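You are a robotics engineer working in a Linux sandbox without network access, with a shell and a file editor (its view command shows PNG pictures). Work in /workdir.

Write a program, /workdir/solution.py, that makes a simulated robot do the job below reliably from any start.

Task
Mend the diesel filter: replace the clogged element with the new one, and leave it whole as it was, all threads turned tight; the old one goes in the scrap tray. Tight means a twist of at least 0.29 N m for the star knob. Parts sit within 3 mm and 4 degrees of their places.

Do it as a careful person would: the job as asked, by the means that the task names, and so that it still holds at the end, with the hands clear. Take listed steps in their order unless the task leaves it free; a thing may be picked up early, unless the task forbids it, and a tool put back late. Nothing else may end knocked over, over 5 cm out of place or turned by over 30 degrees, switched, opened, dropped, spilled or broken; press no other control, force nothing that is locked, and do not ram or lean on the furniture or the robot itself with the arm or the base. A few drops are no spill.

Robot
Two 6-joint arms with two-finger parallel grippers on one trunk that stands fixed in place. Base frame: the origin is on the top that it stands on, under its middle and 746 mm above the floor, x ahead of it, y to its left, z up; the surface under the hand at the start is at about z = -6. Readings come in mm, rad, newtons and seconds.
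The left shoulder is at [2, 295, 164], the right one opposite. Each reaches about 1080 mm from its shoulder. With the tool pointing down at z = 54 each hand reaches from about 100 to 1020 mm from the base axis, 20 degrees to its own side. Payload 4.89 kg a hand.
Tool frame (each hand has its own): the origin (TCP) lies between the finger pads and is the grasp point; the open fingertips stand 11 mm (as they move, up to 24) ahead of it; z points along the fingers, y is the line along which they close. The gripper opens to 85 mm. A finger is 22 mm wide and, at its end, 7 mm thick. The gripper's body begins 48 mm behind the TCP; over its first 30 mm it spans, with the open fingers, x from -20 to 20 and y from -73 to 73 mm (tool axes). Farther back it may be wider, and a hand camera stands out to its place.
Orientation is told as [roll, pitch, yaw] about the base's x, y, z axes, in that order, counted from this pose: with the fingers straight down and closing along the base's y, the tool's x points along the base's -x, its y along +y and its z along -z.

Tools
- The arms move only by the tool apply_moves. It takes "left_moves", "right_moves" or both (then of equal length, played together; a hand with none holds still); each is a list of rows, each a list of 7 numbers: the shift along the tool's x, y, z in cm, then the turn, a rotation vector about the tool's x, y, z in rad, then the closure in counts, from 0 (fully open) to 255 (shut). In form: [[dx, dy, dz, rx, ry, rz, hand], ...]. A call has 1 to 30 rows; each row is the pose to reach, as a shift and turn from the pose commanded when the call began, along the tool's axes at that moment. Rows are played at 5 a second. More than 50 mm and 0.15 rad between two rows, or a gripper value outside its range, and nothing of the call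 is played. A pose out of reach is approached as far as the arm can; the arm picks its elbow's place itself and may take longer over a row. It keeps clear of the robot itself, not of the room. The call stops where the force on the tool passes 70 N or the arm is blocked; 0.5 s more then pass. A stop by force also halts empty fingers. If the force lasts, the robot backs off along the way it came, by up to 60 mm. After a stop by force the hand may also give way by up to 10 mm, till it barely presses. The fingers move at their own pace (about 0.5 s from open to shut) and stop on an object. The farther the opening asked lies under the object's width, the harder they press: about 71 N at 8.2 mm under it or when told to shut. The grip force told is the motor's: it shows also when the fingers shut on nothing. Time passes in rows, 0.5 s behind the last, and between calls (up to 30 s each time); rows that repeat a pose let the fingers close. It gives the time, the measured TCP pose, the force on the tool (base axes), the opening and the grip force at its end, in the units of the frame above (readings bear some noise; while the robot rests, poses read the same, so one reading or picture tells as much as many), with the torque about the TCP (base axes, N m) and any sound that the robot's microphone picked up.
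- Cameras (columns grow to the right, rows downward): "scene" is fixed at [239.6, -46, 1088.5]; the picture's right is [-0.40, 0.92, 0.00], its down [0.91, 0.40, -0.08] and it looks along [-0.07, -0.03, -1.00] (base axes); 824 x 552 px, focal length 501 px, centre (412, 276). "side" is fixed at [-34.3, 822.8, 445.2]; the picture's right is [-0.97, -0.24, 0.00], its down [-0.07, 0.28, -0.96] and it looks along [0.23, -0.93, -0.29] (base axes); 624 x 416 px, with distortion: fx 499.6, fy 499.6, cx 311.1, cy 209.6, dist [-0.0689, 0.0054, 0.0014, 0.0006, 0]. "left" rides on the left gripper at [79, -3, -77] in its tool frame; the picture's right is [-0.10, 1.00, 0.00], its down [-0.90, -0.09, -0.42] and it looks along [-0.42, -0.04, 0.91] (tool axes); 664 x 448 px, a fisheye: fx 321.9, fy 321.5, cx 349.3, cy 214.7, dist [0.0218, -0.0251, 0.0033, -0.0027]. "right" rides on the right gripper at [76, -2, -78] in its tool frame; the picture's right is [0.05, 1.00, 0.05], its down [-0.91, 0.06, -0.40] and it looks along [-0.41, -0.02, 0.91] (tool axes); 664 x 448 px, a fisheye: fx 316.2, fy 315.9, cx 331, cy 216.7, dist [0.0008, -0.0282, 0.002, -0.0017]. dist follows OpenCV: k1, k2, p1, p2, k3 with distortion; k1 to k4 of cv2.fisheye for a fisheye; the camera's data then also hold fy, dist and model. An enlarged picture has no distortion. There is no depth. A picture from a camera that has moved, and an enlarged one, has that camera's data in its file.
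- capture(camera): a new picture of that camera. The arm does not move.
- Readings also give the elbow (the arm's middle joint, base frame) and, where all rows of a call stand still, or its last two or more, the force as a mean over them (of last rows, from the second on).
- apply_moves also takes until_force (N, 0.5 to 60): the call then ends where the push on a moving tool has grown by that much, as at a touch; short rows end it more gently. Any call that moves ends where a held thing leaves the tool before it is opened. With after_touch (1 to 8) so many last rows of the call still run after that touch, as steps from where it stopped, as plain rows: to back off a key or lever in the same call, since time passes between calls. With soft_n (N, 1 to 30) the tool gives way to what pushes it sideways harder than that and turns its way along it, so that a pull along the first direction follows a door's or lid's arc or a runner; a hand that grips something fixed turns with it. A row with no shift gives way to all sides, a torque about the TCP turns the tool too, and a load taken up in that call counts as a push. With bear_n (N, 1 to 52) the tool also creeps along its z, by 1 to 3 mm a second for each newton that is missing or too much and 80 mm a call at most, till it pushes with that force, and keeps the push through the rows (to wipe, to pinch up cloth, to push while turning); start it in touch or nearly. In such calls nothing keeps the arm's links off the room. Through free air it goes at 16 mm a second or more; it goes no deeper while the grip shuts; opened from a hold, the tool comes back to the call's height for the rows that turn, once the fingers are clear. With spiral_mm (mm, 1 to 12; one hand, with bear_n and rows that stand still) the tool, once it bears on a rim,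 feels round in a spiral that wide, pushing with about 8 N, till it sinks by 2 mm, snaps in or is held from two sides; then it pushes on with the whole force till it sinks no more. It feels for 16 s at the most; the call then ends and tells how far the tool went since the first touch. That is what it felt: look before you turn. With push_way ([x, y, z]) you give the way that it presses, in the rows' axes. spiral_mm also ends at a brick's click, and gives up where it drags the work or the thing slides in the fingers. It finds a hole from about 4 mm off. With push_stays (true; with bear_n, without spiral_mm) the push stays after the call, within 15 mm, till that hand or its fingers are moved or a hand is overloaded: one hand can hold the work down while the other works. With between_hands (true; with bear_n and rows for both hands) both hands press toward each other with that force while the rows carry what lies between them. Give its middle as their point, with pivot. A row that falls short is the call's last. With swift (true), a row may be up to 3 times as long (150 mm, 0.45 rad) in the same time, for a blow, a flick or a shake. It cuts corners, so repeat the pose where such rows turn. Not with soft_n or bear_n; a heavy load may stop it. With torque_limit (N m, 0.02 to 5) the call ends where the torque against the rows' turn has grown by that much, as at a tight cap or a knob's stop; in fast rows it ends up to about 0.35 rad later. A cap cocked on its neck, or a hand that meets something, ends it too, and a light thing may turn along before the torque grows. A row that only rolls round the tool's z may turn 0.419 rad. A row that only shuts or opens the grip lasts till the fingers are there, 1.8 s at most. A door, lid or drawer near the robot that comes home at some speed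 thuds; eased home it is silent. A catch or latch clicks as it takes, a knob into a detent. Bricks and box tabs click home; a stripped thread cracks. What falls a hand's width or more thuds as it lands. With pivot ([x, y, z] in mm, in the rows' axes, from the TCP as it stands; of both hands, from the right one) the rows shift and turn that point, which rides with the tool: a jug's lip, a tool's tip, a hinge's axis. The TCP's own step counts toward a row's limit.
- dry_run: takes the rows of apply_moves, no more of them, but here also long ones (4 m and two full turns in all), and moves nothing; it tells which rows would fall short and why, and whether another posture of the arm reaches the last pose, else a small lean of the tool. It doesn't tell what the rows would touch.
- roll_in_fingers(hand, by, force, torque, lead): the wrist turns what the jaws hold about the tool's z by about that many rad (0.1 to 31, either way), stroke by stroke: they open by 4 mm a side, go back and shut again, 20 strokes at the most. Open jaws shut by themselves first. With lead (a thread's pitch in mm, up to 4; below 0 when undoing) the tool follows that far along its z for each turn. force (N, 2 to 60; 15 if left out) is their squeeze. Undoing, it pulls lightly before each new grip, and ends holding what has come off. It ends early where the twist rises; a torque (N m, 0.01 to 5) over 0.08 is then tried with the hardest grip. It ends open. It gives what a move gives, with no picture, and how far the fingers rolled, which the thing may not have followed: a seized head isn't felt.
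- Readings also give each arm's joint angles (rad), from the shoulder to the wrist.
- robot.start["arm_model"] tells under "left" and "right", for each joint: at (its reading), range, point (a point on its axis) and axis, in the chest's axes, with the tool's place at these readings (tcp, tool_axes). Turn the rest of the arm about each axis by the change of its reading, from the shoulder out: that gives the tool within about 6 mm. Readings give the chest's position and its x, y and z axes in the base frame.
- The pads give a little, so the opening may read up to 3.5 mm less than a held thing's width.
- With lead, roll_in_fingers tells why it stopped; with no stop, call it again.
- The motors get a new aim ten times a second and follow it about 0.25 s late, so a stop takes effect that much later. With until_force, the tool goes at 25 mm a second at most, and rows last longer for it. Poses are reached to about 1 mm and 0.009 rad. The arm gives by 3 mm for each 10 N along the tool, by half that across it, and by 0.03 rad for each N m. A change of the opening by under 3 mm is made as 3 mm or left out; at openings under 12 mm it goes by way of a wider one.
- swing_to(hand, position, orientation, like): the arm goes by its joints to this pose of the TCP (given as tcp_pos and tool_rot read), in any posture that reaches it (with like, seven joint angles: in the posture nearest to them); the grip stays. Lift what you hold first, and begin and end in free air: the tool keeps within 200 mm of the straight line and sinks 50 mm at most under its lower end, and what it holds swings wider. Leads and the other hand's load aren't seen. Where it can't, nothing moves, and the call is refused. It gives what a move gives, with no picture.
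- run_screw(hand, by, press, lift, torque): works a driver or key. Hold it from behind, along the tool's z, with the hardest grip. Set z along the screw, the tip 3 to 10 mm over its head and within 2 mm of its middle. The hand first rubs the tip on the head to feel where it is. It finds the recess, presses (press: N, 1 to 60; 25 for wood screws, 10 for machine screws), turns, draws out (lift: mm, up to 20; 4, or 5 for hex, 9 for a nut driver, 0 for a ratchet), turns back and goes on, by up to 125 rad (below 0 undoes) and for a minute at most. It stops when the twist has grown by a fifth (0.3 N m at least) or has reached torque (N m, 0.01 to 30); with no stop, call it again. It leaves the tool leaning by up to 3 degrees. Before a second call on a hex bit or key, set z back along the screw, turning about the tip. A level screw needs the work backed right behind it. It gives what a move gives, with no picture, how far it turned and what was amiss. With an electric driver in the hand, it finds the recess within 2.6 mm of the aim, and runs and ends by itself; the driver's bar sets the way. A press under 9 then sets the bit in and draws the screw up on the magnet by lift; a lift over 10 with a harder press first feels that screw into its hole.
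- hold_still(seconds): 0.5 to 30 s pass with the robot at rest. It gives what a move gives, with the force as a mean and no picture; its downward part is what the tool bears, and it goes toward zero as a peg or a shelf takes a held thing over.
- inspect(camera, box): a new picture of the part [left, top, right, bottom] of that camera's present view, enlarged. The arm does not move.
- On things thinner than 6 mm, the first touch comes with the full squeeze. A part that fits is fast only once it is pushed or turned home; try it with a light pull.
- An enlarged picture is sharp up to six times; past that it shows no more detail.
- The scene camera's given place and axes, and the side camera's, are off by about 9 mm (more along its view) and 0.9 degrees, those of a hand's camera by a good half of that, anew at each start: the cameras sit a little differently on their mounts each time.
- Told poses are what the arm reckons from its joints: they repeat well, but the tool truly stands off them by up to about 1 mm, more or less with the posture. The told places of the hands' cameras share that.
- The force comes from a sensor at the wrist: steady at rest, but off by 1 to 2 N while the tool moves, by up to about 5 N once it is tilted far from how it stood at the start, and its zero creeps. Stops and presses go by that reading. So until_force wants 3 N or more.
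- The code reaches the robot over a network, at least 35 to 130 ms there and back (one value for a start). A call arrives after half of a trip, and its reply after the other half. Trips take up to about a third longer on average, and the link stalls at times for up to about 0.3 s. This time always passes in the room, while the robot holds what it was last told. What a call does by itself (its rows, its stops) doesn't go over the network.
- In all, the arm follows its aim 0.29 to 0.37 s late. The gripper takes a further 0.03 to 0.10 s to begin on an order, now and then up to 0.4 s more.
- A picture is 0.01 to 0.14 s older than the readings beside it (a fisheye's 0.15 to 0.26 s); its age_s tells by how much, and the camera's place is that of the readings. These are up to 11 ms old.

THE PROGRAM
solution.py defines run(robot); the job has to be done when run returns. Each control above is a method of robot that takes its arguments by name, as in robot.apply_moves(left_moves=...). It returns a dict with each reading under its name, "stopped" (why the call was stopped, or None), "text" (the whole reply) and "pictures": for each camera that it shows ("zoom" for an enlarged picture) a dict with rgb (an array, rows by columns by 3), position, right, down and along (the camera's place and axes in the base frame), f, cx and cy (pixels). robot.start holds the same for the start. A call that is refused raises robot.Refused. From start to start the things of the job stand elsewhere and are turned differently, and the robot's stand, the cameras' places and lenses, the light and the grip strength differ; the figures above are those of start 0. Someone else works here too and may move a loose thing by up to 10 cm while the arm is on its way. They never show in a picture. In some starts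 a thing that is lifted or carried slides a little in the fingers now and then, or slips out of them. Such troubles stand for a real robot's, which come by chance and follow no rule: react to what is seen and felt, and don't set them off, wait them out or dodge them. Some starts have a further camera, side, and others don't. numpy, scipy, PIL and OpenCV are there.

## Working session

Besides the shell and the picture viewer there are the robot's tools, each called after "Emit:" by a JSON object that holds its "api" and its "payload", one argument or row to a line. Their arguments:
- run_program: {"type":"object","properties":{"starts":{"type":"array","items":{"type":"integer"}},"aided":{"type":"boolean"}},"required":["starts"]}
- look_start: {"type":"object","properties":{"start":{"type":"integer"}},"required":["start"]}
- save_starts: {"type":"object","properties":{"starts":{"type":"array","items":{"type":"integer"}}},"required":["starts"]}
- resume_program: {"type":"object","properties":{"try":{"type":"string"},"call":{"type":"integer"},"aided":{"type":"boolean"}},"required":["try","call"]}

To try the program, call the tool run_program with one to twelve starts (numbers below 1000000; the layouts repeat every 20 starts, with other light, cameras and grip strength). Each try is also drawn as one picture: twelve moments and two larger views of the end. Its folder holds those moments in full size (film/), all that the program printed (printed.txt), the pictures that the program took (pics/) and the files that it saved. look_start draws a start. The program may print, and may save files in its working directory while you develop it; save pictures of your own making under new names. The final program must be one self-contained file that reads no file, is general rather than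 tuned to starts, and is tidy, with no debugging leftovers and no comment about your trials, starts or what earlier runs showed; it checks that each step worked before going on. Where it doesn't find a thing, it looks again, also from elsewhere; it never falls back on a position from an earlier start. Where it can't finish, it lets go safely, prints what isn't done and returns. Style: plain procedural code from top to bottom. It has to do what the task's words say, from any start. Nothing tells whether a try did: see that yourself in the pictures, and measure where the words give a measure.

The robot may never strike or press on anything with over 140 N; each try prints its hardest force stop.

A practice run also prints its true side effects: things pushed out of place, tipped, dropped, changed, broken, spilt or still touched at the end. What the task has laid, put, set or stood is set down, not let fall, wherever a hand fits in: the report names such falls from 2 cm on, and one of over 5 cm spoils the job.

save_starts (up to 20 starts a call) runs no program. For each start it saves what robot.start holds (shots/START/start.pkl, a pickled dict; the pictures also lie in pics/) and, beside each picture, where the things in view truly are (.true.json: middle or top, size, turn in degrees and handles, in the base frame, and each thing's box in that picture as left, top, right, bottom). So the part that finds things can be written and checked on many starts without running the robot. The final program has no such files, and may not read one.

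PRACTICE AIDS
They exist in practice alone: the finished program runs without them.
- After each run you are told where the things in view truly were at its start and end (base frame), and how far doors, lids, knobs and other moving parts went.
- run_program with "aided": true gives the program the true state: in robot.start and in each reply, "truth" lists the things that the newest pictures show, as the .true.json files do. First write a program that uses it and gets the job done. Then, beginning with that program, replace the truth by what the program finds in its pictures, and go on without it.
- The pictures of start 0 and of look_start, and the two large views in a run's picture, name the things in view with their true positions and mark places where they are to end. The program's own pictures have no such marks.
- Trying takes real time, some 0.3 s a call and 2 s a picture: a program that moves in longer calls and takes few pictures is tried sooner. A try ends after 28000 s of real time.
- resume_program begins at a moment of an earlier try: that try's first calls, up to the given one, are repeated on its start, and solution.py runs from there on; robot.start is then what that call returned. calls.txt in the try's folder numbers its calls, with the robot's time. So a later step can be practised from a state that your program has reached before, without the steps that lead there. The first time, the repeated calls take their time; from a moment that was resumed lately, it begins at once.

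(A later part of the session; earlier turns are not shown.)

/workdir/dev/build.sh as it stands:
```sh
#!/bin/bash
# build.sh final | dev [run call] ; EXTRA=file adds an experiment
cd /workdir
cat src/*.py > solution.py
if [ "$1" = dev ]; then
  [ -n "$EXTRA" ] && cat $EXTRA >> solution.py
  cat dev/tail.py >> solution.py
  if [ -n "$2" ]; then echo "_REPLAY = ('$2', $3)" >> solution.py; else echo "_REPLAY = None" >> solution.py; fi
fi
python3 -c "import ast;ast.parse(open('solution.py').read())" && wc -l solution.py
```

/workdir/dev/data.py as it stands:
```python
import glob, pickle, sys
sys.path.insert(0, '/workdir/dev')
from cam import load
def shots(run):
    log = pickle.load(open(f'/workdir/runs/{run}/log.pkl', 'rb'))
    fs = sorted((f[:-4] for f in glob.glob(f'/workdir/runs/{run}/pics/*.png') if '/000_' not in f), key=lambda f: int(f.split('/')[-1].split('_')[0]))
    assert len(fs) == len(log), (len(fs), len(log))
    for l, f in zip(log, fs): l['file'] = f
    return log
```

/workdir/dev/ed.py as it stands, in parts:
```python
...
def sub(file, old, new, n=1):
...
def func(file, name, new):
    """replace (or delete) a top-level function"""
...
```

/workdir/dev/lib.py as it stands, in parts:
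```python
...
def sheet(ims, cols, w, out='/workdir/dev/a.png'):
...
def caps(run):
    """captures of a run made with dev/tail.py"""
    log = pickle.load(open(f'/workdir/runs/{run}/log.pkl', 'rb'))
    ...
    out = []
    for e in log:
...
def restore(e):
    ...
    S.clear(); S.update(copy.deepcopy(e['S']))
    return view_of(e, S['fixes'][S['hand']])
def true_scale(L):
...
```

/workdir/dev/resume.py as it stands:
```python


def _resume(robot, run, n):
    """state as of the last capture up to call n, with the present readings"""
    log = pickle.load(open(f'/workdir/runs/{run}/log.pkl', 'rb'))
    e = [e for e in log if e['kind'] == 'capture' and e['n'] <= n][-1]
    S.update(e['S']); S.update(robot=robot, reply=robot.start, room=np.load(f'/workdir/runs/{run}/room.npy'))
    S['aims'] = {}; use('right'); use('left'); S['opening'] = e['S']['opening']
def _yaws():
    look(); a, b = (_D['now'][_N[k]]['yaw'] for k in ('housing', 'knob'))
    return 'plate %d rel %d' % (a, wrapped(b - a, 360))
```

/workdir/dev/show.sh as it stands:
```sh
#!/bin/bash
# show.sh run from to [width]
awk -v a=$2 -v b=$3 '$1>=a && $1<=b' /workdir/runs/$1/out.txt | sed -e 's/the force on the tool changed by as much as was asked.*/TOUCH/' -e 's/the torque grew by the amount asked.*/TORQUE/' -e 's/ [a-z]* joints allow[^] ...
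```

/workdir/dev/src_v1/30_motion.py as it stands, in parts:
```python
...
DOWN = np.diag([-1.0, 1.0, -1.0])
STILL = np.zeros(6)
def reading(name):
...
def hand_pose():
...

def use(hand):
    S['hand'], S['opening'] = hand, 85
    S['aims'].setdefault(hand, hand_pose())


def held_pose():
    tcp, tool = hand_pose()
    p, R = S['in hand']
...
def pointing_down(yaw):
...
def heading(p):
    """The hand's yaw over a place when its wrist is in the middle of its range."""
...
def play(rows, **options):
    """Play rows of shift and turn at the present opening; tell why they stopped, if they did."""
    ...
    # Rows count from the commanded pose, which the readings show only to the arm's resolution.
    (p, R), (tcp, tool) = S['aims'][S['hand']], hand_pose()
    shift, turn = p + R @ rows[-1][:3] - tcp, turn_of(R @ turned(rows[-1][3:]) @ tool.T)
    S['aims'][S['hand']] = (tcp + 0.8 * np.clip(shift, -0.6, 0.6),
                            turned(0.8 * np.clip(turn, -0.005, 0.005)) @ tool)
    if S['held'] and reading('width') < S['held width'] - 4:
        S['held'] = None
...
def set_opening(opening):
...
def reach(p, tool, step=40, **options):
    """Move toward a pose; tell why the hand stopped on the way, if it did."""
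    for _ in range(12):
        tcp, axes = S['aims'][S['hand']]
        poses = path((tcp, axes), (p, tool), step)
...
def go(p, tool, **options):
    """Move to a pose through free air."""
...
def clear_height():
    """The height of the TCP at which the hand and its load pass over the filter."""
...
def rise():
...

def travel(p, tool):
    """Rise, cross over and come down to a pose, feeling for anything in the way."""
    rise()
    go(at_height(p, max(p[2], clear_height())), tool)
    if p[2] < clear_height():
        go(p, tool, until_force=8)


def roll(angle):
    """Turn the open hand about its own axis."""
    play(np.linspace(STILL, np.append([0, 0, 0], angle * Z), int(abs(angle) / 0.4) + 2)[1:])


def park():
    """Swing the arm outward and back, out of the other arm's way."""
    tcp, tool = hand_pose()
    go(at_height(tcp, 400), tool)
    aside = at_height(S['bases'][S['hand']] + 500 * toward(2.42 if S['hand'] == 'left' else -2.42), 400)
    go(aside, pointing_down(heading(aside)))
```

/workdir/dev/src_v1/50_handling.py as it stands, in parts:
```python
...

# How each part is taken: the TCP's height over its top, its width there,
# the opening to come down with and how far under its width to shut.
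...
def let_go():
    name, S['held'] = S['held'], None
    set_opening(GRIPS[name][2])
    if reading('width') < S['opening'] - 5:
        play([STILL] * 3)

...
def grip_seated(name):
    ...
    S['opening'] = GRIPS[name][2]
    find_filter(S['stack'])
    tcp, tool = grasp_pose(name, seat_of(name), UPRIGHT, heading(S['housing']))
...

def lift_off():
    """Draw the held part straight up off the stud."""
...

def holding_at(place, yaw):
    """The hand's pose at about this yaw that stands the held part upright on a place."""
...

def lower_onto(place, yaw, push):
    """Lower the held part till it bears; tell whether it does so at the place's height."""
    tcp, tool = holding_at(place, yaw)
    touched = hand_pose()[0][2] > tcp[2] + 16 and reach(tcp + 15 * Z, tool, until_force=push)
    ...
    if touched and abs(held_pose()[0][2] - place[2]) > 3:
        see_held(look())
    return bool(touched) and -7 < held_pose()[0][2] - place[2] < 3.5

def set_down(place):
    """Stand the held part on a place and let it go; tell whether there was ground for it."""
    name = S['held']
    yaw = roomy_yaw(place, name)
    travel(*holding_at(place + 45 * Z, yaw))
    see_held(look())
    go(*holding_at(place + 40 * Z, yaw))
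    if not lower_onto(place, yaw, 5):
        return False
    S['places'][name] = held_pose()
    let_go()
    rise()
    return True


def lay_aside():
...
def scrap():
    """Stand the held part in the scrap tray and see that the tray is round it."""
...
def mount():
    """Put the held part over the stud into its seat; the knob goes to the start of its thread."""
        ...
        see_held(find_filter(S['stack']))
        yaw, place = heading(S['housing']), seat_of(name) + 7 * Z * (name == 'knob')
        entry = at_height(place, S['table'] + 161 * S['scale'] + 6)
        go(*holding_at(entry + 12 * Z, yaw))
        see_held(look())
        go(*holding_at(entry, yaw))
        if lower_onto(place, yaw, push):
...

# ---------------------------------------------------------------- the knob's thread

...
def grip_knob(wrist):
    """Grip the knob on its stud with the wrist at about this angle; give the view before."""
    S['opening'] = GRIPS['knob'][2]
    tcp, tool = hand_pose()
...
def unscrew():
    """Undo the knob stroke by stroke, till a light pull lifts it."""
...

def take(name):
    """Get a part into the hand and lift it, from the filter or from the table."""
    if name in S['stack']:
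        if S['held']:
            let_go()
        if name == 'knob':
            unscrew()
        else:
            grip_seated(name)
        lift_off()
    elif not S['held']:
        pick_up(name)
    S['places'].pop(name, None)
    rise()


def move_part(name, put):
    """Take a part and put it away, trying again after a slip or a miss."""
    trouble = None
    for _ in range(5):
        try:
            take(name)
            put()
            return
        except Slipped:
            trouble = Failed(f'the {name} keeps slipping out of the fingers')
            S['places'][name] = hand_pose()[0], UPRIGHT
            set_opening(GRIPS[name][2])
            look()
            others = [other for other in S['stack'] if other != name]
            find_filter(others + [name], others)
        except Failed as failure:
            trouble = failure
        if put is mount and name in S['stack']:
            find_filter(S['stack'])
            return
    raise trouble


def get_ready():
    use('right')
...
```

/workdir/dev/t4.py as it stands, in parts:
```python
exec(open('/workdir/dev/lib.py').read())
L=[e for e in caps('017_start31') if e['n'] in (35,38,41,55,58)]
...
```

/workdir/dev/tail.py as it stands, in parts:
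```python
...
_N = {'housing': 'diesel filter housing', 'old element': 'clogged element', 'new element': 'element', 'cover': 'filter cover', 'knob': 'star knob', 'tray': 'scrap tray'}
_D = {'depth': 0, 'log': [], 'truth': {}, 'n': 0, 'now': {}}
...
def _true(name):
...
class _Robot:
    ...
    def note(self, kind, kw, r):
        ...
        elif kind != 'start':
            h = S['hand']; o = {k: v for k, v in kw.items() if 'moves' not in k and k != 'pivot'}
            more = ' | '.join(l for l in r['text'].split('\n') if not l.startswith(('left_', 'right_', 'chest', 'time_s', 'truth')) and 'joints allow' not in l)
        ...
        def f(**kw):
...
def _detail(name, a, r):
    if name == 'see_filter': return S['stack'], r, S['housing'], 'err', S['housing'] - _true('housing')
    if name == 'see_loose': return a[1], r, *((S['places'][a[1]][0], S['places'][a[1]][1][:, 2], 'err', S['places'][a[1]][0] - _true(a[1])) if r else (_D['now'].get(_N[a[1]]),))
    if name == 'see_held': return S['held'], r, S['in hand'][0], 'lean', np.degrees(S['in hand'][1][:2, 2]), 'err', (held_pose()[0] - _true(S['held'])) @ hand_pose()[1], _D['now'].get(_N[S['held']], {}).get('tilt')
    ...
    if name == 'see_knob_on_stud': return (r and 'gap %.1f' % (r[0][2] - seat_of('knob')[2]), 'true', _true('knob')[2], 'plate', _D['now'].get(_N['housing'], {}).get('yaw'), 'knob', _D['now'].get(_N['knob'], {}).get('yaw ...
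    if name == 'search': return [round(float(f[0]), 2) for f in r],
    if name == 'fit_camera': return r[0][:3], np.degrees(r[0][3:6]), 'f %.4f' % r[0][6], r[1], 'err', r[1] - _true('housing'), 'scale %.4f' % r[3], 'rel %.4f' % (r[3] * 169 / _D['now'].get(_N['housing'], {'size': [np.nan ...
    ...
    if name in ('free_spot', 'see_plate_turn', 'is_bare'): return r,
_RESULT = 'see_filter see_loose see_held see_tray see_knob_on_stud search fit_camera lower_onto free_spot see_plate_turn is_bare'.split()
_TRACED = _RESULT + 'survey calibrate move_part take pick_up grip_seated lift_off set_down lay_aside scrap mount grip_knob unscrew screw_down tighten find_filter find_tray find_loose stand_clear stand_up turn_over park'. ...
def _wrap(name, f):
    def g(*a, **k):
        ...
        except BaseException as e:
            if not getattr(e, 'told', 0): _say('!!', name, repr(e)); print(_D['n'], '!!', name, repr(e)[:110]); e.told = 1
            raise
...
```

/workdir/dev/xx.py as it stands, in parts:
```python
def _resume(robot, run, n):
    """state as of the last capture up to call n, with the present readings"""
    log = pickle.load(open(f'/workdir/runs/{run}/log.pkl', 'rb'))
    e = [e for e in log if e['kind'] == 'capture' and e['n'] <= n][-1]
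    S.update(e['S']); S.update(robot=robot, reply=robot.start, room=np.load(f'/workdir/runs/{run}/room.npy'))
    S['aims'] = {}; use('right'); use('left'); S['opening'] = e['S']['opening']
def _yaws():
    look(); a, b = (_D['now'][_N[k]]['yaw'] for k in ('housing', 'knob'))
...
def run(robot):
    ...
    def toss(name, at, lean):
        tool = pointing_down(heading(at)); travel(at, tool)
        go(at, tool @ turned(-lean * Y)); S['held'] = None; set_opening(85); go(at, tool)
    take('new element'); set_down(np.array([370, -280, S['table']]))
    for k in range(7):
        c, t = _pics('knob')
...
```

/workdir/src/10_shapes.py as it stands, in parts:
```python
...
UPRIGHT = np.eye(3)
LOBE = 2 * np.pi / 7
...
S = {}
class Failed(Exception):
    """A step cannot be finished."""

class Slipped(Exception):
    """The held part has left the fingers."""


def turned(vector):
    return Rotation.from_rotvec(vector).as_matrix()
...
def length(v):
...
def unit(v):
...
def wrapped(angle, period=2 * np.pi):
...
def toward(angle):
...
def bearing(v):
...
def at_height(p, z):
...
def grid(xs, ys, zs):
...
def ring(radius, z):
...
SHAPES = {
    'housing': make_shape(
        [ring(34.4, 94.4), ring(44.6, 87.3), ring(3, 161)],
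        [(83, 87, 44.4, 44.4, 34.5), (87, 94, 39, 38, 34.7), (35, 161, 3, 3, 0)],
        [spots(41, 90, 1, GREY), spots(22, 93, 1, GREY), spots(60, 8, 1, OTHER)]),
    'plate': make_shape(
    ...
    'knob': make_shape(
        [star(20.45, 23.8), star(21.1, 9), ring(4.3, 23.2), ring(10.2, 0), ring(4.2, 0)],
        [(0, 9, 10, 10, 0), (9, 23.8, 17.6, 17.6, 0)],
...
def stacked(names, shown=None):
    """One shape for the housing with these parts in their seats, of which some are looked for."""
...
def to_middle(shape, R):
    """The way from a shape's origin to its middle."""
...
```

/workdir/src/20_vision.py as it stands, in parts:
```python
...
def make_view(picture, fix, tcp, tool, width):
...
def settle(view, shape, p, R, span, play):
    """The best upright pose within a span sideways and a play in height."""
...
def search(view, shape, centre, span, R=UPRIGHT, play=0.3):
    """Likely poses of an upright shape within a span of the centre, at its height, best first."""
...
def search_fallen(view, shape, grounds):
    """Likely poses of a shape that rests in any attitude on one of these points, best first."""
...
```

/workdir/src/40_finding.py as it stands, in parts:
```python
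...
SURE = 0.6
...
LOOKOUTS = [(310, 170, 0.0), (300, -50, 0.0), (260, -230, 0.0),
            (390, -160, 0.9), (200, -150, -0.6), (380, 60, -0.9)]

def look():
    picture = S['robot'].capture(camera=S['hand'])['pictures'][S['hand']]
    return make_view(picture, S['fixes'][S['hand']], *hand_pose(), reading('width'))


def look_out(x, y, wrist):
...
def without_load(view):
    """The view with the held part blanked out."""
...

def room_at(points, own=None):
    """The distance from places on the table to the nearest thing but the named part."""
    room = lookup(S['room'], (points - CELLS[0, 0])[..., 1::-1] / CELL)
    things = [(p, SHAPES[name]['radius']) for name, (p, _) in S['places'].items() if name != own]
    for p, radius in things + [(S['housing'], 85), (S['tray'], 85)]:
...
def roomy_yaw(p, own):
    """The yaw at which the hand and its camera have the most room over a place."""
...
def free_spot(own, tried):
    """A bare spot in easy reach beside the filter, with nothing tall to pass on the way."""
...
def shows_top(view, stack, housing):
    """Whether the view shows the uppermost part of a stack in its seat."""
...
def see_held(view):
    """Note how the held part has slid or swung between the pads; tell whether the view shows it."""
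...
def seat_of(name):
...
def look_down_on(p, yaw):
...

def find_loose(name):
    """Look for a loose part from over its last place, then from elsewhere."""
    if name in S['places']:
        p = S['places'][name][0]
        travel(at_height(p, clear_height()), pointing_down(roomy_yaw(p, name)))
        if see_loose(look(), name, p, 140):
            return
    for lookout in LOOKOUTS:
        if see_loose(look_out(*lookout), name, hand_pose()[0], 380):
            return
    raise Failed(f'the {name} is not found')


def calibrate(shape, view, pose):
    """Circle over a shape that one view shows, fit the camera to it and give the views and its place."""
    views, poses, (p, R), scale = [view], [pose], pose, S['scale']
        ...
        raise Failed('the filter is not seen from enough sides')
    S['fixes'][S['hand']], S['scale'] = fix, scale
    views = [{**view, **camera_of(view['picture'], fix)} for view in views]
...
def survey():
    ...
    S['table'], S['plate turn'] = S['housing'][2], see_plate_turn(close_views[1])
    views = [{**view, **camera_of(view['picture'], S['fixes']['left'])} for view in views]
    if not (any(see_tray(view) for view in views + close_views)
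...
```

```bash
cd /workdir && cat > dev/e1.py <<'E'
exec(open('/workdir/dev/ed.py').read())
sub(A,"ring(10.2, 0), ring(4.2, 0)","ring(9.8, 0), ring(5, 0)")
# ---- motion
func(C,'use','''
def use(hand):
    """Make this the hand that moves, keeping what is known of the other."""
    S['hands'][S['hand']] = {key: S.get(key) for key in ('aim', 'opening', 'held', 'held width', 'in hand')}
    S.update(S['hands'].get(hand, {'aim': None}), hand=hand)
    S['aim'] = S['aim'] or hand_pose()
''')
sub(C,"S['aims'][S['hand']], hand_pose()","S['aim'], hand_pose()")
sub(C,"""    S['aims'][S['hand']] = (tcp + 0.8 * np.clip(shift, -0.6, 0.6),
                            turned(0.8 * np.clip(turn, -0.005, 0.005)) @ tool)
""","""    S['aim'] = tcp + 0.8 * np.clip(shift, -0.6, 0.6), turned(0.8 * np.clip(turn, -0.005, 0.005)) @ tool
""")
sub(C,"""        S['held'] = None
        raise Slipped
""","""        name, S['held'] = S['held'], None
        S['places'][name] = held_pose()
        raise Failed(f'the {name} slipped out of the fingers')
""")
sub(A,'''class Slipped(Exception):
    """The held part has left the fingers."""


''','')
sub(C,"tcp, axes = S['aims'][S['hand']]","tcp, axes = S['aim']")
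func(C,'travel','''
def travel(p, tool):
    """Rise, cross over and come down to a pose, feeling for anything in the way."""
    rise()
    over, height = at_height(p, max(p[2], clear_height())), hand_pose()[0][2]
    if height > over[2] + 80:
        go(at_height(p, min(height, 420)), tool)
    go(over, tool)
    if p[2] < over[2]:
        go(p, tool, until_force=8)


def swing(p, tool, joints):
    """Go to a pose by the joints, in the posture nearest to these angles."""
    angles = Rotation.from_matrix(tool @ DOWN).as_euler('xyz')
    S['reply'] = S['robot'].swing_to(hand=S['hand'], position=p.tolist(), orientation=angles.tolist(),
                                     like=joints.tolist())
    S['aim'] = hand_pose()
    play([STILL])


def within_reach(p):
    """The place nearest to this one that the hand can be held high over."""
    way = at_height(p - S['bases'][S['hand']], 0)
    return p + unit(way) * (np.clip(length(way), 250, 780) - length(way))
''')
# ---- finding
func(D,'look','''
def look():
    picture = S['robot'].capture(camera='left')['pictures']['left']
    return make_view(picture, S['fix'], *hand_pose(), reading('width'))
''')
sub(D,"S['fixes'][S['hand']], S['scale'] = fix, scale","S['fix'], S['scale'] = fix, scale")
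sub(D,"S['fixes']['left']","S['fix']")
sub(D,"def room_at(",'''def middle_of(name):
    p, R = S['places'][name]
    return p + to_middle(SHAPES[name], R)


def room_at(''')
sub(D,"[(p, SHAPES[name]['radius']) for name, (p, _) in S['places'].items() if name != own]","[(middle_of(name), SHAPES[name]['radius']) for name in S['places'] if name != own]")
func(D,'see_loose','''
def landing_places(shape, centre, span):
    """Points near a place where a part may have come down: on the table, in the tray or on the filter."""
    offsets = np.arange(-span, span + 1, shape['radius'] / 4)
    points = at_height(centre, S['table']) + grid(offsets, offsets, [0]).reshape(-1, 3)
    to_filter, to_tray = length(points - S['housing']), length(points - S['tray'])
    low = points[(room_at(points) > -50) | (to_filter < 120) | (to_tray < 120)]
    return np.vstack([low] + [points[to_filter < 45] + z * Z for z in (85, 105, 125)])


def see_loose(view, name, centre, span):
    """Note where the view shows a loose part near a place; tell whether it does."""
    shape = SHAPES[name]
    found = search(view, shape, at_height(centre, S['table']), span)
    if 'room' in S and all(f[0] < 0.75 for f in found):
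        # With more freedom a wrong pose fits more easily, so it has to fit better.
        found += [(f[0] - 0.08, *f[1:]) for f in search_fallen(view, shape, landing_places(shape, centre, span))]
    score, p, R = max(found, key=lambda f: f[0], default=(0, None, None))
    if score > SURE:
        S['places'][name] = p, R
        if 'element' in name and R[2, 2] < 0:
            turn_end_for_end(name)
    return score > SURE


def turn_end_for_end(name):
    """Count an element's other end as its foot."""
    p, R = S['places'][name]
    S['places'][name] = p + 2 * to_middle(SHAPES[name], R), R @ DOWN
''')
func(D,'find_loose','''
def find_loose(name):
    """Look for a loose part from over its last place, then from elsewhere."""
    if name in S['places']:
        p = within_reach(middle_of(name))
        travel(at_height(p, clear_height() + 10), pointing_down(roomy_yaw(p, name)))
        if see_loose(look(), name, middle_of(name), 140):
            return
    for lookout in LOOKOUTS:
        if see_loose(look_out(*lookout), name, hand_pose()[0], 380):
            p = within_reach(middle_of(name))
            if see_loose(look_down_on(p, heading(p)), name, middle_of(name), 60):
                return
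    raise Failed(f'the {name} is not found')
''')
# ---- handling
s=open('/workdir/'+E).read()
a=s.index('# How each part is taken'); b=s.index('def lift_off')
s=s[:a]+'''# For each part: its width where it is gripped, the opening to come down with, how far under
# its width to shut, and its holds when it stands, lies on its side or lies on its top.
# A hold is the height on the part of the place gripped, and how far that is ahead of the TCP.
GRIPS = {'knob': (39.4, 64, 40, [(16.4, 13.4), (16.4, 11), (16.4, 16.5)]),
         'cover': (35, 64, 40, [(48, 17.8)]),
         'old element': (55.5, 85, 8, [(73, 12.3), (30, 8)]),
         'new element': (55.5, 85, 8, [(73, 12.3), (30, 8)])}
MOST_LEAN = 0.4


def tilt_of(R):
    return np.arctan2(length(R[:2, 2]), R[2, 2])


def rest_of(R):
    """0 for a part that stands or leans, 1 for one on its side, 2 for one on its top."""
    return int(tilt_of(R) > 0.95) + int(tilt_of(R) > 2.3)


def grasp_pose(name, p, R, yaw):
    """The hand's pose to grip a part from above, at about this yaw if the part's tilt allows."""
    rest, holds = rest_of(R), GRIPS[name][3]
    if rest >= len(holds):
        raise Failed(f'the {name} lies so that it cannot be gripped')
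    height, ahead = holds[rest]
    point = p + height * S['scale'] * R[:, 2]
    if np.sin(tilt_of(R)) > np.sin(MOST_LEAN):
        yaw += wrapped(bearing(R[:, 2]) - yaw, 2 * np.pi if rest == 1 else np.pi)
    elif name == 'knob':
        # One lobe bears on one pad and two on the other.
        lobe = bearing(R[:, 0])
        yaw += wrapped(lobe - np.pi / 2 - yaw, LOBE / 2)
        point = point + 0.6 * np.cos(7 * (yaw + np.pi / 2 - lobe)) * toward(yaw + np.pi / 2)
    lean = np.clip(tilt_of(R) - rest * np.pi / 2, -MOST_LEAN, MOST_LEAN)
    tool = turned(lean * unit(np.cross(Z, R[:, 2]))) @ pointing_down(yaw)
    return point - ahead * tool[:, 2], tool


def shut_on(name, p, R):
    """Shut the fingers on a part at this pose and check that they have it."""
    width, opening, squeeze, _ = GRIPS[name]
    set_opening(width * S['scale'] - squeeze)
    if abs(reading('width') - width * S['scale']) > 4:
        play([STILL] * 3)
    if abs(reading('width') - width * S['scale']) > 4:
        set_opening(opening)
        raise Failed(f'the fingers did not close on the {name}')
    tcp, tool = hand_pose()
    S['held'], S['held width'] = name, reading('width')
    S['in hand'] = (p - tcp) @ tool * [1, 0, 1], tool.T @ R


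def let_go():
    name, S['held'] = S['held'], None
    set_opening(GRIPS[name][1])
    if reading('width') < S['opening'] - 5:
        play([STILL] * 3)


def stays_put(name, within):
    """Look at a loose part again; tell whether it is still where it was."""
    before = middle_of(name)
    return see_loose(look(), name, before, 140) and length(middle_of(name) - before) < within


def pick_up(name):
    """Get a loose part into the left hand, gripping it once it is seen between the fingers."""
    shape = SHAPES[name]
    for _ in range(6):
        S['opening'] = GRIPS[name][1]
        find_loose(name)
        over = middle_of(name) + (np.hypot(shape['radius'], shape['height'] / 2) + 32) * Z
        yaw, near = roomy_yaw(over, name), length(within_reach(over) - over) < 55
        if near:
            travel(over, pointing_down(yaw))
            if not stays_put(name, 10):
                continue
        if rest_of(S['places'][name][1]) or not near:
            fetch(name)
        else:
            tcp, tool = grasp_pose(name, *S['places'][name], yaw)
            go(tcp - 30 * tool[:, 2], tool)
            go(tcp, tool, until_force=6)
            if stays_put(name, 4):
                shut_on(name, *S['places'][name])
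        if S['held']:
            return
    raise Failed(f'the {name} does not stay in place')


def grip_seated(name):
    """Grip the uppermost part of the filter."""
    S['opening'] = GRIPS[name][1]
    find_filter()
    tcp, tool = grasp_pose(name, seat_of(name), UPRIGHT, heading(S['housing']))
    go(at_height(tcp, clear_height()), tool)
    go(tcp, tool, until_force=6)
    shut_on(name, seat_of(name), UPRIGHT)


'''+s[b:]
s=s.replace("find_filter(S['stack'])","find_filter()").replace("GRIPS['knob'][2]","GRIPS['knob'][1]").replace("see_held(look())","check_hold()")
s=s.replace("# ---------------------------------------------------------------- the knob's thread",'''# ---------------------------------------------------------------- help from the right hand

MEETING = np.array([280.0, 60.0, 480.0])
WAITING = np.array([400.0, 520.0, 520.0])


def make_way():
    """Take the left hand up and aside, and go on with the right."""
    use('left')
    tcp, tool = hand_pose()
    if length(tcp - WAITING) > 10:
        go(at_height(within_reach(tcp), max(tcp[2] + 30, 380)), tool)
        go(WAITING, pointing_down(heading(WAITING)))
    use('right')


def take_over(name):
    """Grip with the left hand the part that the right holds upright, and draw the right away."""
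    (p, R), across = held_pose(), bearing(hand_pose()[1][:, 1])
    use('left')
    yaw = heading(p) + wrapped(across - heading(p), np.pi)
    S['opening'] = GRIPS[name][0] * S['scale'] + 16
    tcp, tool = grasp_pose(name, p, R, yaw)
    go(at_height(WAITING, tcp[2] + 45), hand_pose()[1])
    go(tcp + 45 * Z, tool)
    score, *seen = settle(look(), SHAPES[name], p, R, 6, 1)
    if score > 0.5:
        p, R = seen
    tcp, tool = grasp_pose(name, p, R, yaw)
    go(tcp + 30 * Z, tool)
    go(tcp, tool, until_force=6)
    shut_on(name, p, R)
    use('right')
    let_go()
    play([np.append(-back * Z, [0, 0, 0]) for back in (20, 50, 80, 80)])


def pass_upright(name):
    """Turn the part in the right hand upright and pass it to the left hand."""
    ready = at_height(MEETING, 400), pointing_down(heading(MEETING))
    travel(*ready)
    joints = np.array(reading('joint angles'))
    if rest_of(held_pose()[1]) == 1:
        turn, wrist = -np.pi / 2 * Y, [np.pi / 2, 0, 0]
    else:
        turn, wrist = np.pi * X, [0, -np.pi, 0]
    try:
        swing(*holding_at(MEETING, ready[1] @ turned(turn)), joints + np.append(np.zeros(4), wrist))
        take_over(name)
    finally:
        make_way()
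        swing(*ready, joints)


def fetch(name):
    """Have the right hand bring a part that has fallen over or lies beyond the left hand's reach."""
    make_way()
    p, R = S['places'][name]
    ends = middle_of(name) + np.outer([-100, 100], R[:, 2])
    if 'element' in name and rest_of(R) and room_at(ends, name).argmax():
        # The hand's camera comes down beyond the foot.
        turn_end_for_end(name)
    try:
        tcp, tool = grasp_pose(name, *S['places'][name], roomy_yaw(p, name))
        S['opening'] = GRIPS[name][1]
        travel(tcp - 30 * tool[:, 2], tool)
        reach(tcp, tool, step=3, until_force=5)
        shut_on(name, *S['places'][name])
        if rest_of(R):
            pass_upright(name)
        else:
            set_down(free_spot(name, []))
    finally:
        try:
            if S['held']:
                travel(tcp + 2 * Z, tool)
                let_go()
            park()
        finally:
            use('left')


# ---------------------------------------------------------------- the knob's thread''')
open('/workdir/'+E,'w').write(s)
func(E,'holding_at','''
def holding_at(place, tool):
    """The hand's pose, near this attitude, that stands the held part upright on a place."""
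    p, R = S['in hand']
    tool = turned(unit(np.cross(tool @ R[:, 2], Z)) * tilt_of(tool @ R)) @ tool
    return place - tool @ p, tool


def check_hold():
    if S['hand'] == 'left':
        see_held(look())
''')
sub(E,"def lower_onto(place, yaw, push):","def lower_onto(place, tool, push):")
sub(E,"tcp, tool = holding_at(place, yaw)","tcp, tool = holding_at(place, tool)")
func(E,'set_down','''
def set_down(place):
    """Stand the held part on a place and let it go; tell whether there was ground for it."""
    name = S['held']
    tool = pointing_down(roomy_yaw(place, name))
    travel(*holding_at(place + 45 * Z, tool))
    check_hold()
    go(*holding_at(place + 40 * Z, tool))
    if not lower_onto(place, tool, 5):
        return False
    S['places'][name] = held_pose()
    let_go()
    rise()
    return True
''')
sub(E,"yaw, place = heading(S['housing']), seat_of","tool, place = pointing_down(heading(S['housing'])), seat_of")
sub(E,"entry + 12 * Z, yaw)","entry + 12 * Z, tool)"); sub(E,"holding_at(entry, yaw)","holding_at(entry, tool)")
sub(E,"yaw, push):","tool, push):",2)
func(D,'see_filter','''
def see_filter(view, stack):
    """Note where the view shows the housing with this stack of parts on it; tell whether it does."""
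    view = without_load(view)
    for span in (12, 130):
        for score, p, _ in search(view, stacked(stack), S['housing'], span, play=0)[:1]:
            if score > SURE and shows_top(view, stack, p):
                S['housing'], S['stack'] = p, stack
                return True
    return False
''')
func(D,'find_filter','''
def find_filter():
    """Look at the filter, check the stack of parts on it and give the view."""
    for wrist in (0.0, 0.8, -0.8, 1.6):
        view = look_down_on(S['housing'], heading(S['housing']) + wrist)
        if see_filter(view, S['stack']):
            return view
    raise Failed('the filter is not seen as it should be')


def check_seat(name):
    """After a mishap, see whether a part sits in its seat."""
    S['stack'] = others = [other for other in S['stack'] if other != name]
    S['places'].setdefault(name, (seat_of(name), UPRIGHT))
    for wrist in (0.0, 0.8):
        if see_filter(look_down_on(S['housing'], heading(S['housing']) + wrist), others + [name]):
            return
''')
s=open('/workdir/'+E).read()
s=s[:s.index('def take(name):')]+'''def take(name):
    """Get a part upright into the left hand and lift it, from the filter or from the table."""
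    if name in S['stack']:
        unscrew() if name == 'knob' else grip_seated(name)
    elif not S['held']:
        pick_up(name)
    S['places'].pop(name, None)
    if length((hand_pose()[0] - S['housing'])[:2]) < 60:
        lift_off()
    rise()
    if tilt_of(DOWN @ S['in hand'][1]) > 0.15:
        lay_aside()
        take(name)


def take_off(name):
    """Take a part off the filter and leave it on the table."""
    if name not in S['stack'] and not S['held']:
        find_loose(name)
        if middle_of(name)[2] < S['table'] + 60:
            return
    take(name)
    lay_aside()


def discard(name):
    take(name)
    scrap()


def fit(name):
    take(name)
    mount()


def persist(step, name):
    """Do a step with a part; after a slip or a miss see how things stand and try again."""
    for tries_left in range(5, -1, -1):
        try:
            return step(name)
        except (Failed, S['robot'].Refused) as trouble:
            if not tries_left:
                raise
            print(f'Trying again: {trouble}.')
        if S['held'] in S['stack']:
            let_go()
        if not S['held']:
            set_opening(GRIPS[name][1])
            check_seat(name)


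def get_ready():
    use('right')
    park()
    use('left')
    try:
        survey()
    except Failed:
        survey()


def stand_clear():
    """Set down what is held, and lift the hand away."""
    try:
        if S['held'] in S['stack']:
            let_go()
        elif S['held']:
            lay_aside()
        rise()
    except (Failed, S['robot'].Refused) as trouble:
        print(f'The hand could not get clear: {trouble}.')


def run(robot):
    start = robot.start
    S.update(robot=robot, reply=start, hand='left', hands={}, opening=85, held=None, fix=np.zeros(7),
             scale=1.0, table=-6.0, places={}, stack=['old element', 'cover', 'knob'],
             bases={hand: np.add(start['chest position'], start['arm_model'][hand]['point'][0])
                    for hand in ('left', 'right')})
    steps = [('finding the parts', get_ready),
             ('taking off the knob', persist, take_off, 'knob'),
             ('taking off the cover', persist, take_off, 'cover'),
             ('scrapping the clogged element', persist, discard, 'old element'),
             ('fitting the new element', persist, fit, 'new element'),
             ('fitting the cover', persist, fit, 'cover'),
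             ('fitting the knob', persist, fit, 'knob'),
             ('tightening the knob', tighten)]
    for k, (_, step, *arguments) in enumerate(steps):
        try:
            step(*arguments)
        except (Failed, robot.Refused) as trouble:
            print(f'Stopped: {trouble}. Not done:', ', '.join(rest[0] for rest in steps[k:]))
            break
    else:
        print('The element is replaced and the knob is tight.')
    stand_clear()
'''
open('/workdir/'+E,'w').write(s)
sub('dev/tail.py',"survey calibrate move_part take","survey calibrate persist take")
sub('dev/tail.py',"stand_up turn_over park","fetch take_over pass_upright check_seat park")
sub('dev/tail.py',"if name == 'search':","if name in ('search', 'search_fallen'):")
sub('dev/tail.py',"see_knob_on_stud search fit","see_knob_on_stud search search_fallen fit")
sub('dev/tail.py',"; print(_D['n'], '!!', name, repr(e)[:110]); e.told","; e.told")
sub('dev/tail.py',"S['places'][a[1]][0] - _true(a[1]))","middle_of(a[1]) - _D['now'].get(_N[a[1]], {}).get('centre', np.nan), _D['now'].get(_N[a[1]], {}).get('tilt'))")
sub('dev/tail.py',"(_D['now'].get(_N[a[1]]),))","[_D['now'].get(_N[a[1]], {}).get(k) for k in ('centre', 'tilt')])")
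sub('dev/tail.py',"if 'moves' not in k and k != 'pivot'}","if 'moves' not in k and k != 'pivot'} if kind != 'swing_to' else r[h + '_joint angles']")
sub('dev/lib.py',"S['fixes'][S['hand']]","S['fix'] if 'fix' in S else S['fixes']['left']")
sub('dev/resume.py',"    S['aims'] = {}; use('right'); use('left'); S['opening'] = e['S']['opening']\n","    if 'fix' not in S: S['fix'] = S['fixes']['left']\n    S.update(hands={'right': {'aim': None, 'held': None, 'opening': 85}}, aim=hand_pose())\n")
E
python3 dev/e1.py; cat > dev/x.py <<'E'
def run(robot):
    _resume(robot, '017_start31', 38)
    S['stack'] = ['old element', 'cover']
    S['places']['knob'] = np.array([330, -340, 0.]), UPRIGHT
    find_loose('new element')
    take('knob'); lay_aside(); find_loose('knob')
E
cat > dev/go.sh <<'E'
cd /workdir; cat dev/resume.py dev/x.py > dev/xx.py; EXTRA=dev/xx.py dev/build.sh dev
E
chmod +x dev/go.sh; dev/go.sh; head -3 runs/017_start31/calls.txt; wc -l runs/017_start31/calls.txt
```

```text
1516 solution.py
1 1.1 s apply_moves
2 6.7 s apply_moves
3 10.2 s apply_moves
286 runs/017_start31/calls.txt
```

Emit:
{"api": "resume_program", "payload": {
  "try": "017_start31",
  "call": 142,
  "aided": true
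}}

```text
start 31: the program ran to its end; ended at 382 s after 35 calls; force stops 0; side effects: none; picture: runs/018_start31/film.png
truly, at the start (base frame, mm): diesel filter housing middle [376.0, -68.0, 80.0], turned -94.0 degrees; element middle [233.0, -273.0, 40.0], turned -27.0 degrees; filter cover middle [376.0, -68.0, 115.0], turned -94.0 degrees; star knob middle [376.0, -67.0, 157.0], turned 72.0 degrees; scrap top [331.0, 209.0, 0.0], turned -84.0 degrees; leaflet middle [590.0, -52.0, 139.0], turned -95.0 degrees; scrap tray middle [331.0, 209.0, 15.0], turned -84.0 degrees
truly, at the end (base frame, mm): diesel filter housing middle [377.0, -71.0, 80.0], turned -94.0 degrees; element middle [369.0, -279.0, 40.0], turned 19.0 degrees; filter cover middle [377.0, -71.0, 115.0], turned -94.0 degrees; star knob middle [245.0, -230.0, 8.0], turned -107.0 degrees; scrap top [331.0, 209.0, 0.0], turned -84.0 degrees; leaflet middle [590.0, -52.0, 139.0], turned -95.0 degrees
calls 35 cpu 12
```

```bash
cd /workdir && dev/show.sh $(ls runs | tail -1) 5 80 175 | grep -v "= search \|> find"
```

```text
 5 298 . 24 [262.4,-368.2,221.7] [0.002,-0.005,-2.161] F [1.7,0.5,-0.3] Tz 0.0 w 64.4 0.0 
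 6 306 . 14 [226.2,-396.5,217.7] [0.002,0.0,2.475] F [0.0,0.6,-0.8] Tz 0.01 w 64.4 0.0 
 7 309 . 5 {'uf': 8} [226.1,-396.4,62.6] [0.002,0.0,2.475] F [0.1,0.5,-0.7] Tz 0.01 w 64.4 0.0 
 8 317 = see_loose knob True [ 226.53 -395.53 -12.73] [0. 0. 1.] err [nan nan nan] None
 9 317 . 3 [226.7,-395.9,48.1] [0.002,0.0,2.674] F [0.7,0.4,0.3] Tz 0.01 w 64.4 0.0 
 10 318 . 2 {'uf': 6} [226.7,-395.7,18.2] [0.002,0.0,2.672] F [0.5,0.3,-0.3] Tz 0.01 w 64.4 0.1 
 11 320 = search_fallen [0.7,0.58,0.51,0.5,0.47,0.39]
 11 320 = see_loose knob True [ 227.03 -394.43 -11.58] [-0. -0.04 1. ] err [nan nan nan] None
 12 320 . 1 [226.7,-395.6,18.5] [0.002,-0.002,2.672] F [0.7,-0.1,1.9] Tz 0.01 w 41.2 69.6 
 13 328 . 12 [226.5,-395.3,223.7] [0.002,-0.002,2.672] F [1.2,0.0,-1.3] Tz 0.0 w 41.2 69.6 
 13 331 > lay_aside
 13 331 = free_spot [170. 60. -4.82]
 14 331 . 22 [200.5,20.9,232.6] [-0.001,0.001,-0.904] F [0.3,-0.5,-1.0] Tz 0.01 w 41.2 69.5 
 15 336 = is_bare True
 15 336 > set_down
 16 336 . 3 [168.6,59.4,222.8] [0.042,0.018,-0.904] F [0.5,0.0,-0.9] Tz 0.02 w 41.2 69.7 
 17 338 . 5 {'uf': 8} [168.9,59.1,70.2] [0.042,0.018,-0.904] F [0.9,0.0,-0.6] Tz 0.01 w 40.8 69.7 
 18 345 = see_held knob True [-1.6 -1.66 32.12] lean [1. 2.42] err [-0.84 0.78 7.01] 177
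 19 345 . 2 [168.9,60.7,66.9] [0.042,0.018,-0.904] F [0.4,0.6,-1.1] Tz 0.01 w 40.8 69.5 
 20 347 . 2 {'uf': 5} [169.4,61.2,42.3] [0.042,0.018,-0.904] F [0.3,0.4,-0.7] Tz 0.01 w 40.8 68.8 
 21 349 . 13 {'uf': 5} [169.7,61.1,19.9] [0.04,0.017,-0.904] F [0.1,0.5,1.6] Tz -0.01 w 40.8 69.5 
 21 352 = lower_onto False gap -7.5
 21 352 = free_spot [ 245. -230. -4.82]
 22 352 . 12 [169.2,61.8,225.4] [0.042,0.017,-0.904] F [0.3,0.5,-1.6] Tz 0.0 w 40.8 69.1 
 23 356 . 10 [267.8,-273.8,236.3] [-0.001,-0.002,-1.091] F [0.6,0.3,-0.9] Tz 0.0 w 40.4 66.6 
 24 358 = is_bare True
 24 358 > set_down
 25 358 . 6 [245.8,-228.6,225.8] [0.04,0.017,-1.689] F [0.8,0.5,-1.1] Tz -0.01 w 40.4 66.3 
 26 361 . 5 {'uf': 8} [246.0,-229.1,72.5] [0.04,0.017,-1.688] F [0.4,0.3,-0.3] Tz 0.0 w 40.4 65.1 
 27 368 = see_held knob True [-7.54 -1.86 28.68] lean [1.71 2.35] err [0.03 1.16 7.41] 178
 28 368 . 2 [246.9,-223.6,64.1] [0.04,0.03,-1.688] F [0.8,0.3,-1.1] Tz 0.0 w 40.4 65.5 
 29 370 . 2 {'uf': 5} [246.9,-223.8,39.5] [0.04,0.03,-1.688] F [0.0,-0.3,-0.7] Tz 0.01 w 40.4 65.6 
 30 372 . 13 {'uf': 5} [247.0,-224.0,19.3] [0.04,0.028,-1.688] F [0.8,0.4,0.2] Tz 0.01 w 40.4 65.6 row 13: TOUCH
 31 375 = see_held knob True [-7.29 -1.99 28.47] lean [1.72 2.35] err [0.63 1.06 6.48] 178
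 31 375 = lower_onto True gap -4.6
 32 375 . 1 [247.0,-224.0,19.3] [0.04,0.03,-1.688] F [1.0,0.0,-0.8] Tz 0.02 w 64.0 0.1 
 33 377 . 11 [247.4,-224.1,217.9] [0.04,0.03,-1.688] F [0.3,-0.4,-1.5] Tz -0.01 w 64.0 0.0 
 34 380 . 2 [246.3,-230.2,228.3] [-0.003,0.0,-1.688] F [0.6,-0.2,-1.1] Tz -0.01 w 64.0 0.1 
 35 382 = search_fallen [0.9]
 35 382 = see_loose knob True [ 246.66 -229.02 21.59] [-0. -0.15 -0.99] err [ 1.65 -0.87 1.27] 180
```

```bash
cd /workdir && dev/show.sh 018_start31 0 8 175 | grep "= se"; cat > dev/pic.py <<'E'
exec(open('/workdir/dev/lib.py').read())
ns=[int(a) for a in sys.argv[2:]]
sheet([np.array(Image.open(e['file']+'.png').convert('RGB')) for e in caps(sys.argv[1]) if e['n'] in ns],min(len(ns),3),500)
E
python3 dev/pic.py 018_start31 4 8 11
```

```text
 2 294 = search [0.92]
 2 294 = see_loose new element True [ 370.32 -280.15 -4.9 ] [0. 0. 1.] err [nan nan nan] None
 4 298 = search [0.45,0.4,0.37,0.33,0.33,0.33,0.33,0.3]
 4 298 = search_fallen [0.93]
 4 298 = see_loose knob True [ 226.67 -395.65 21.14] [-0.06 -0.04 -1. ] err [nan nan nan] None
 8 317 = search [0.81]
 8 317 = see_loose knob True [ 226.53 -395.53 -12.73] [0. 0. 1.] err [nan nan nan] None
```

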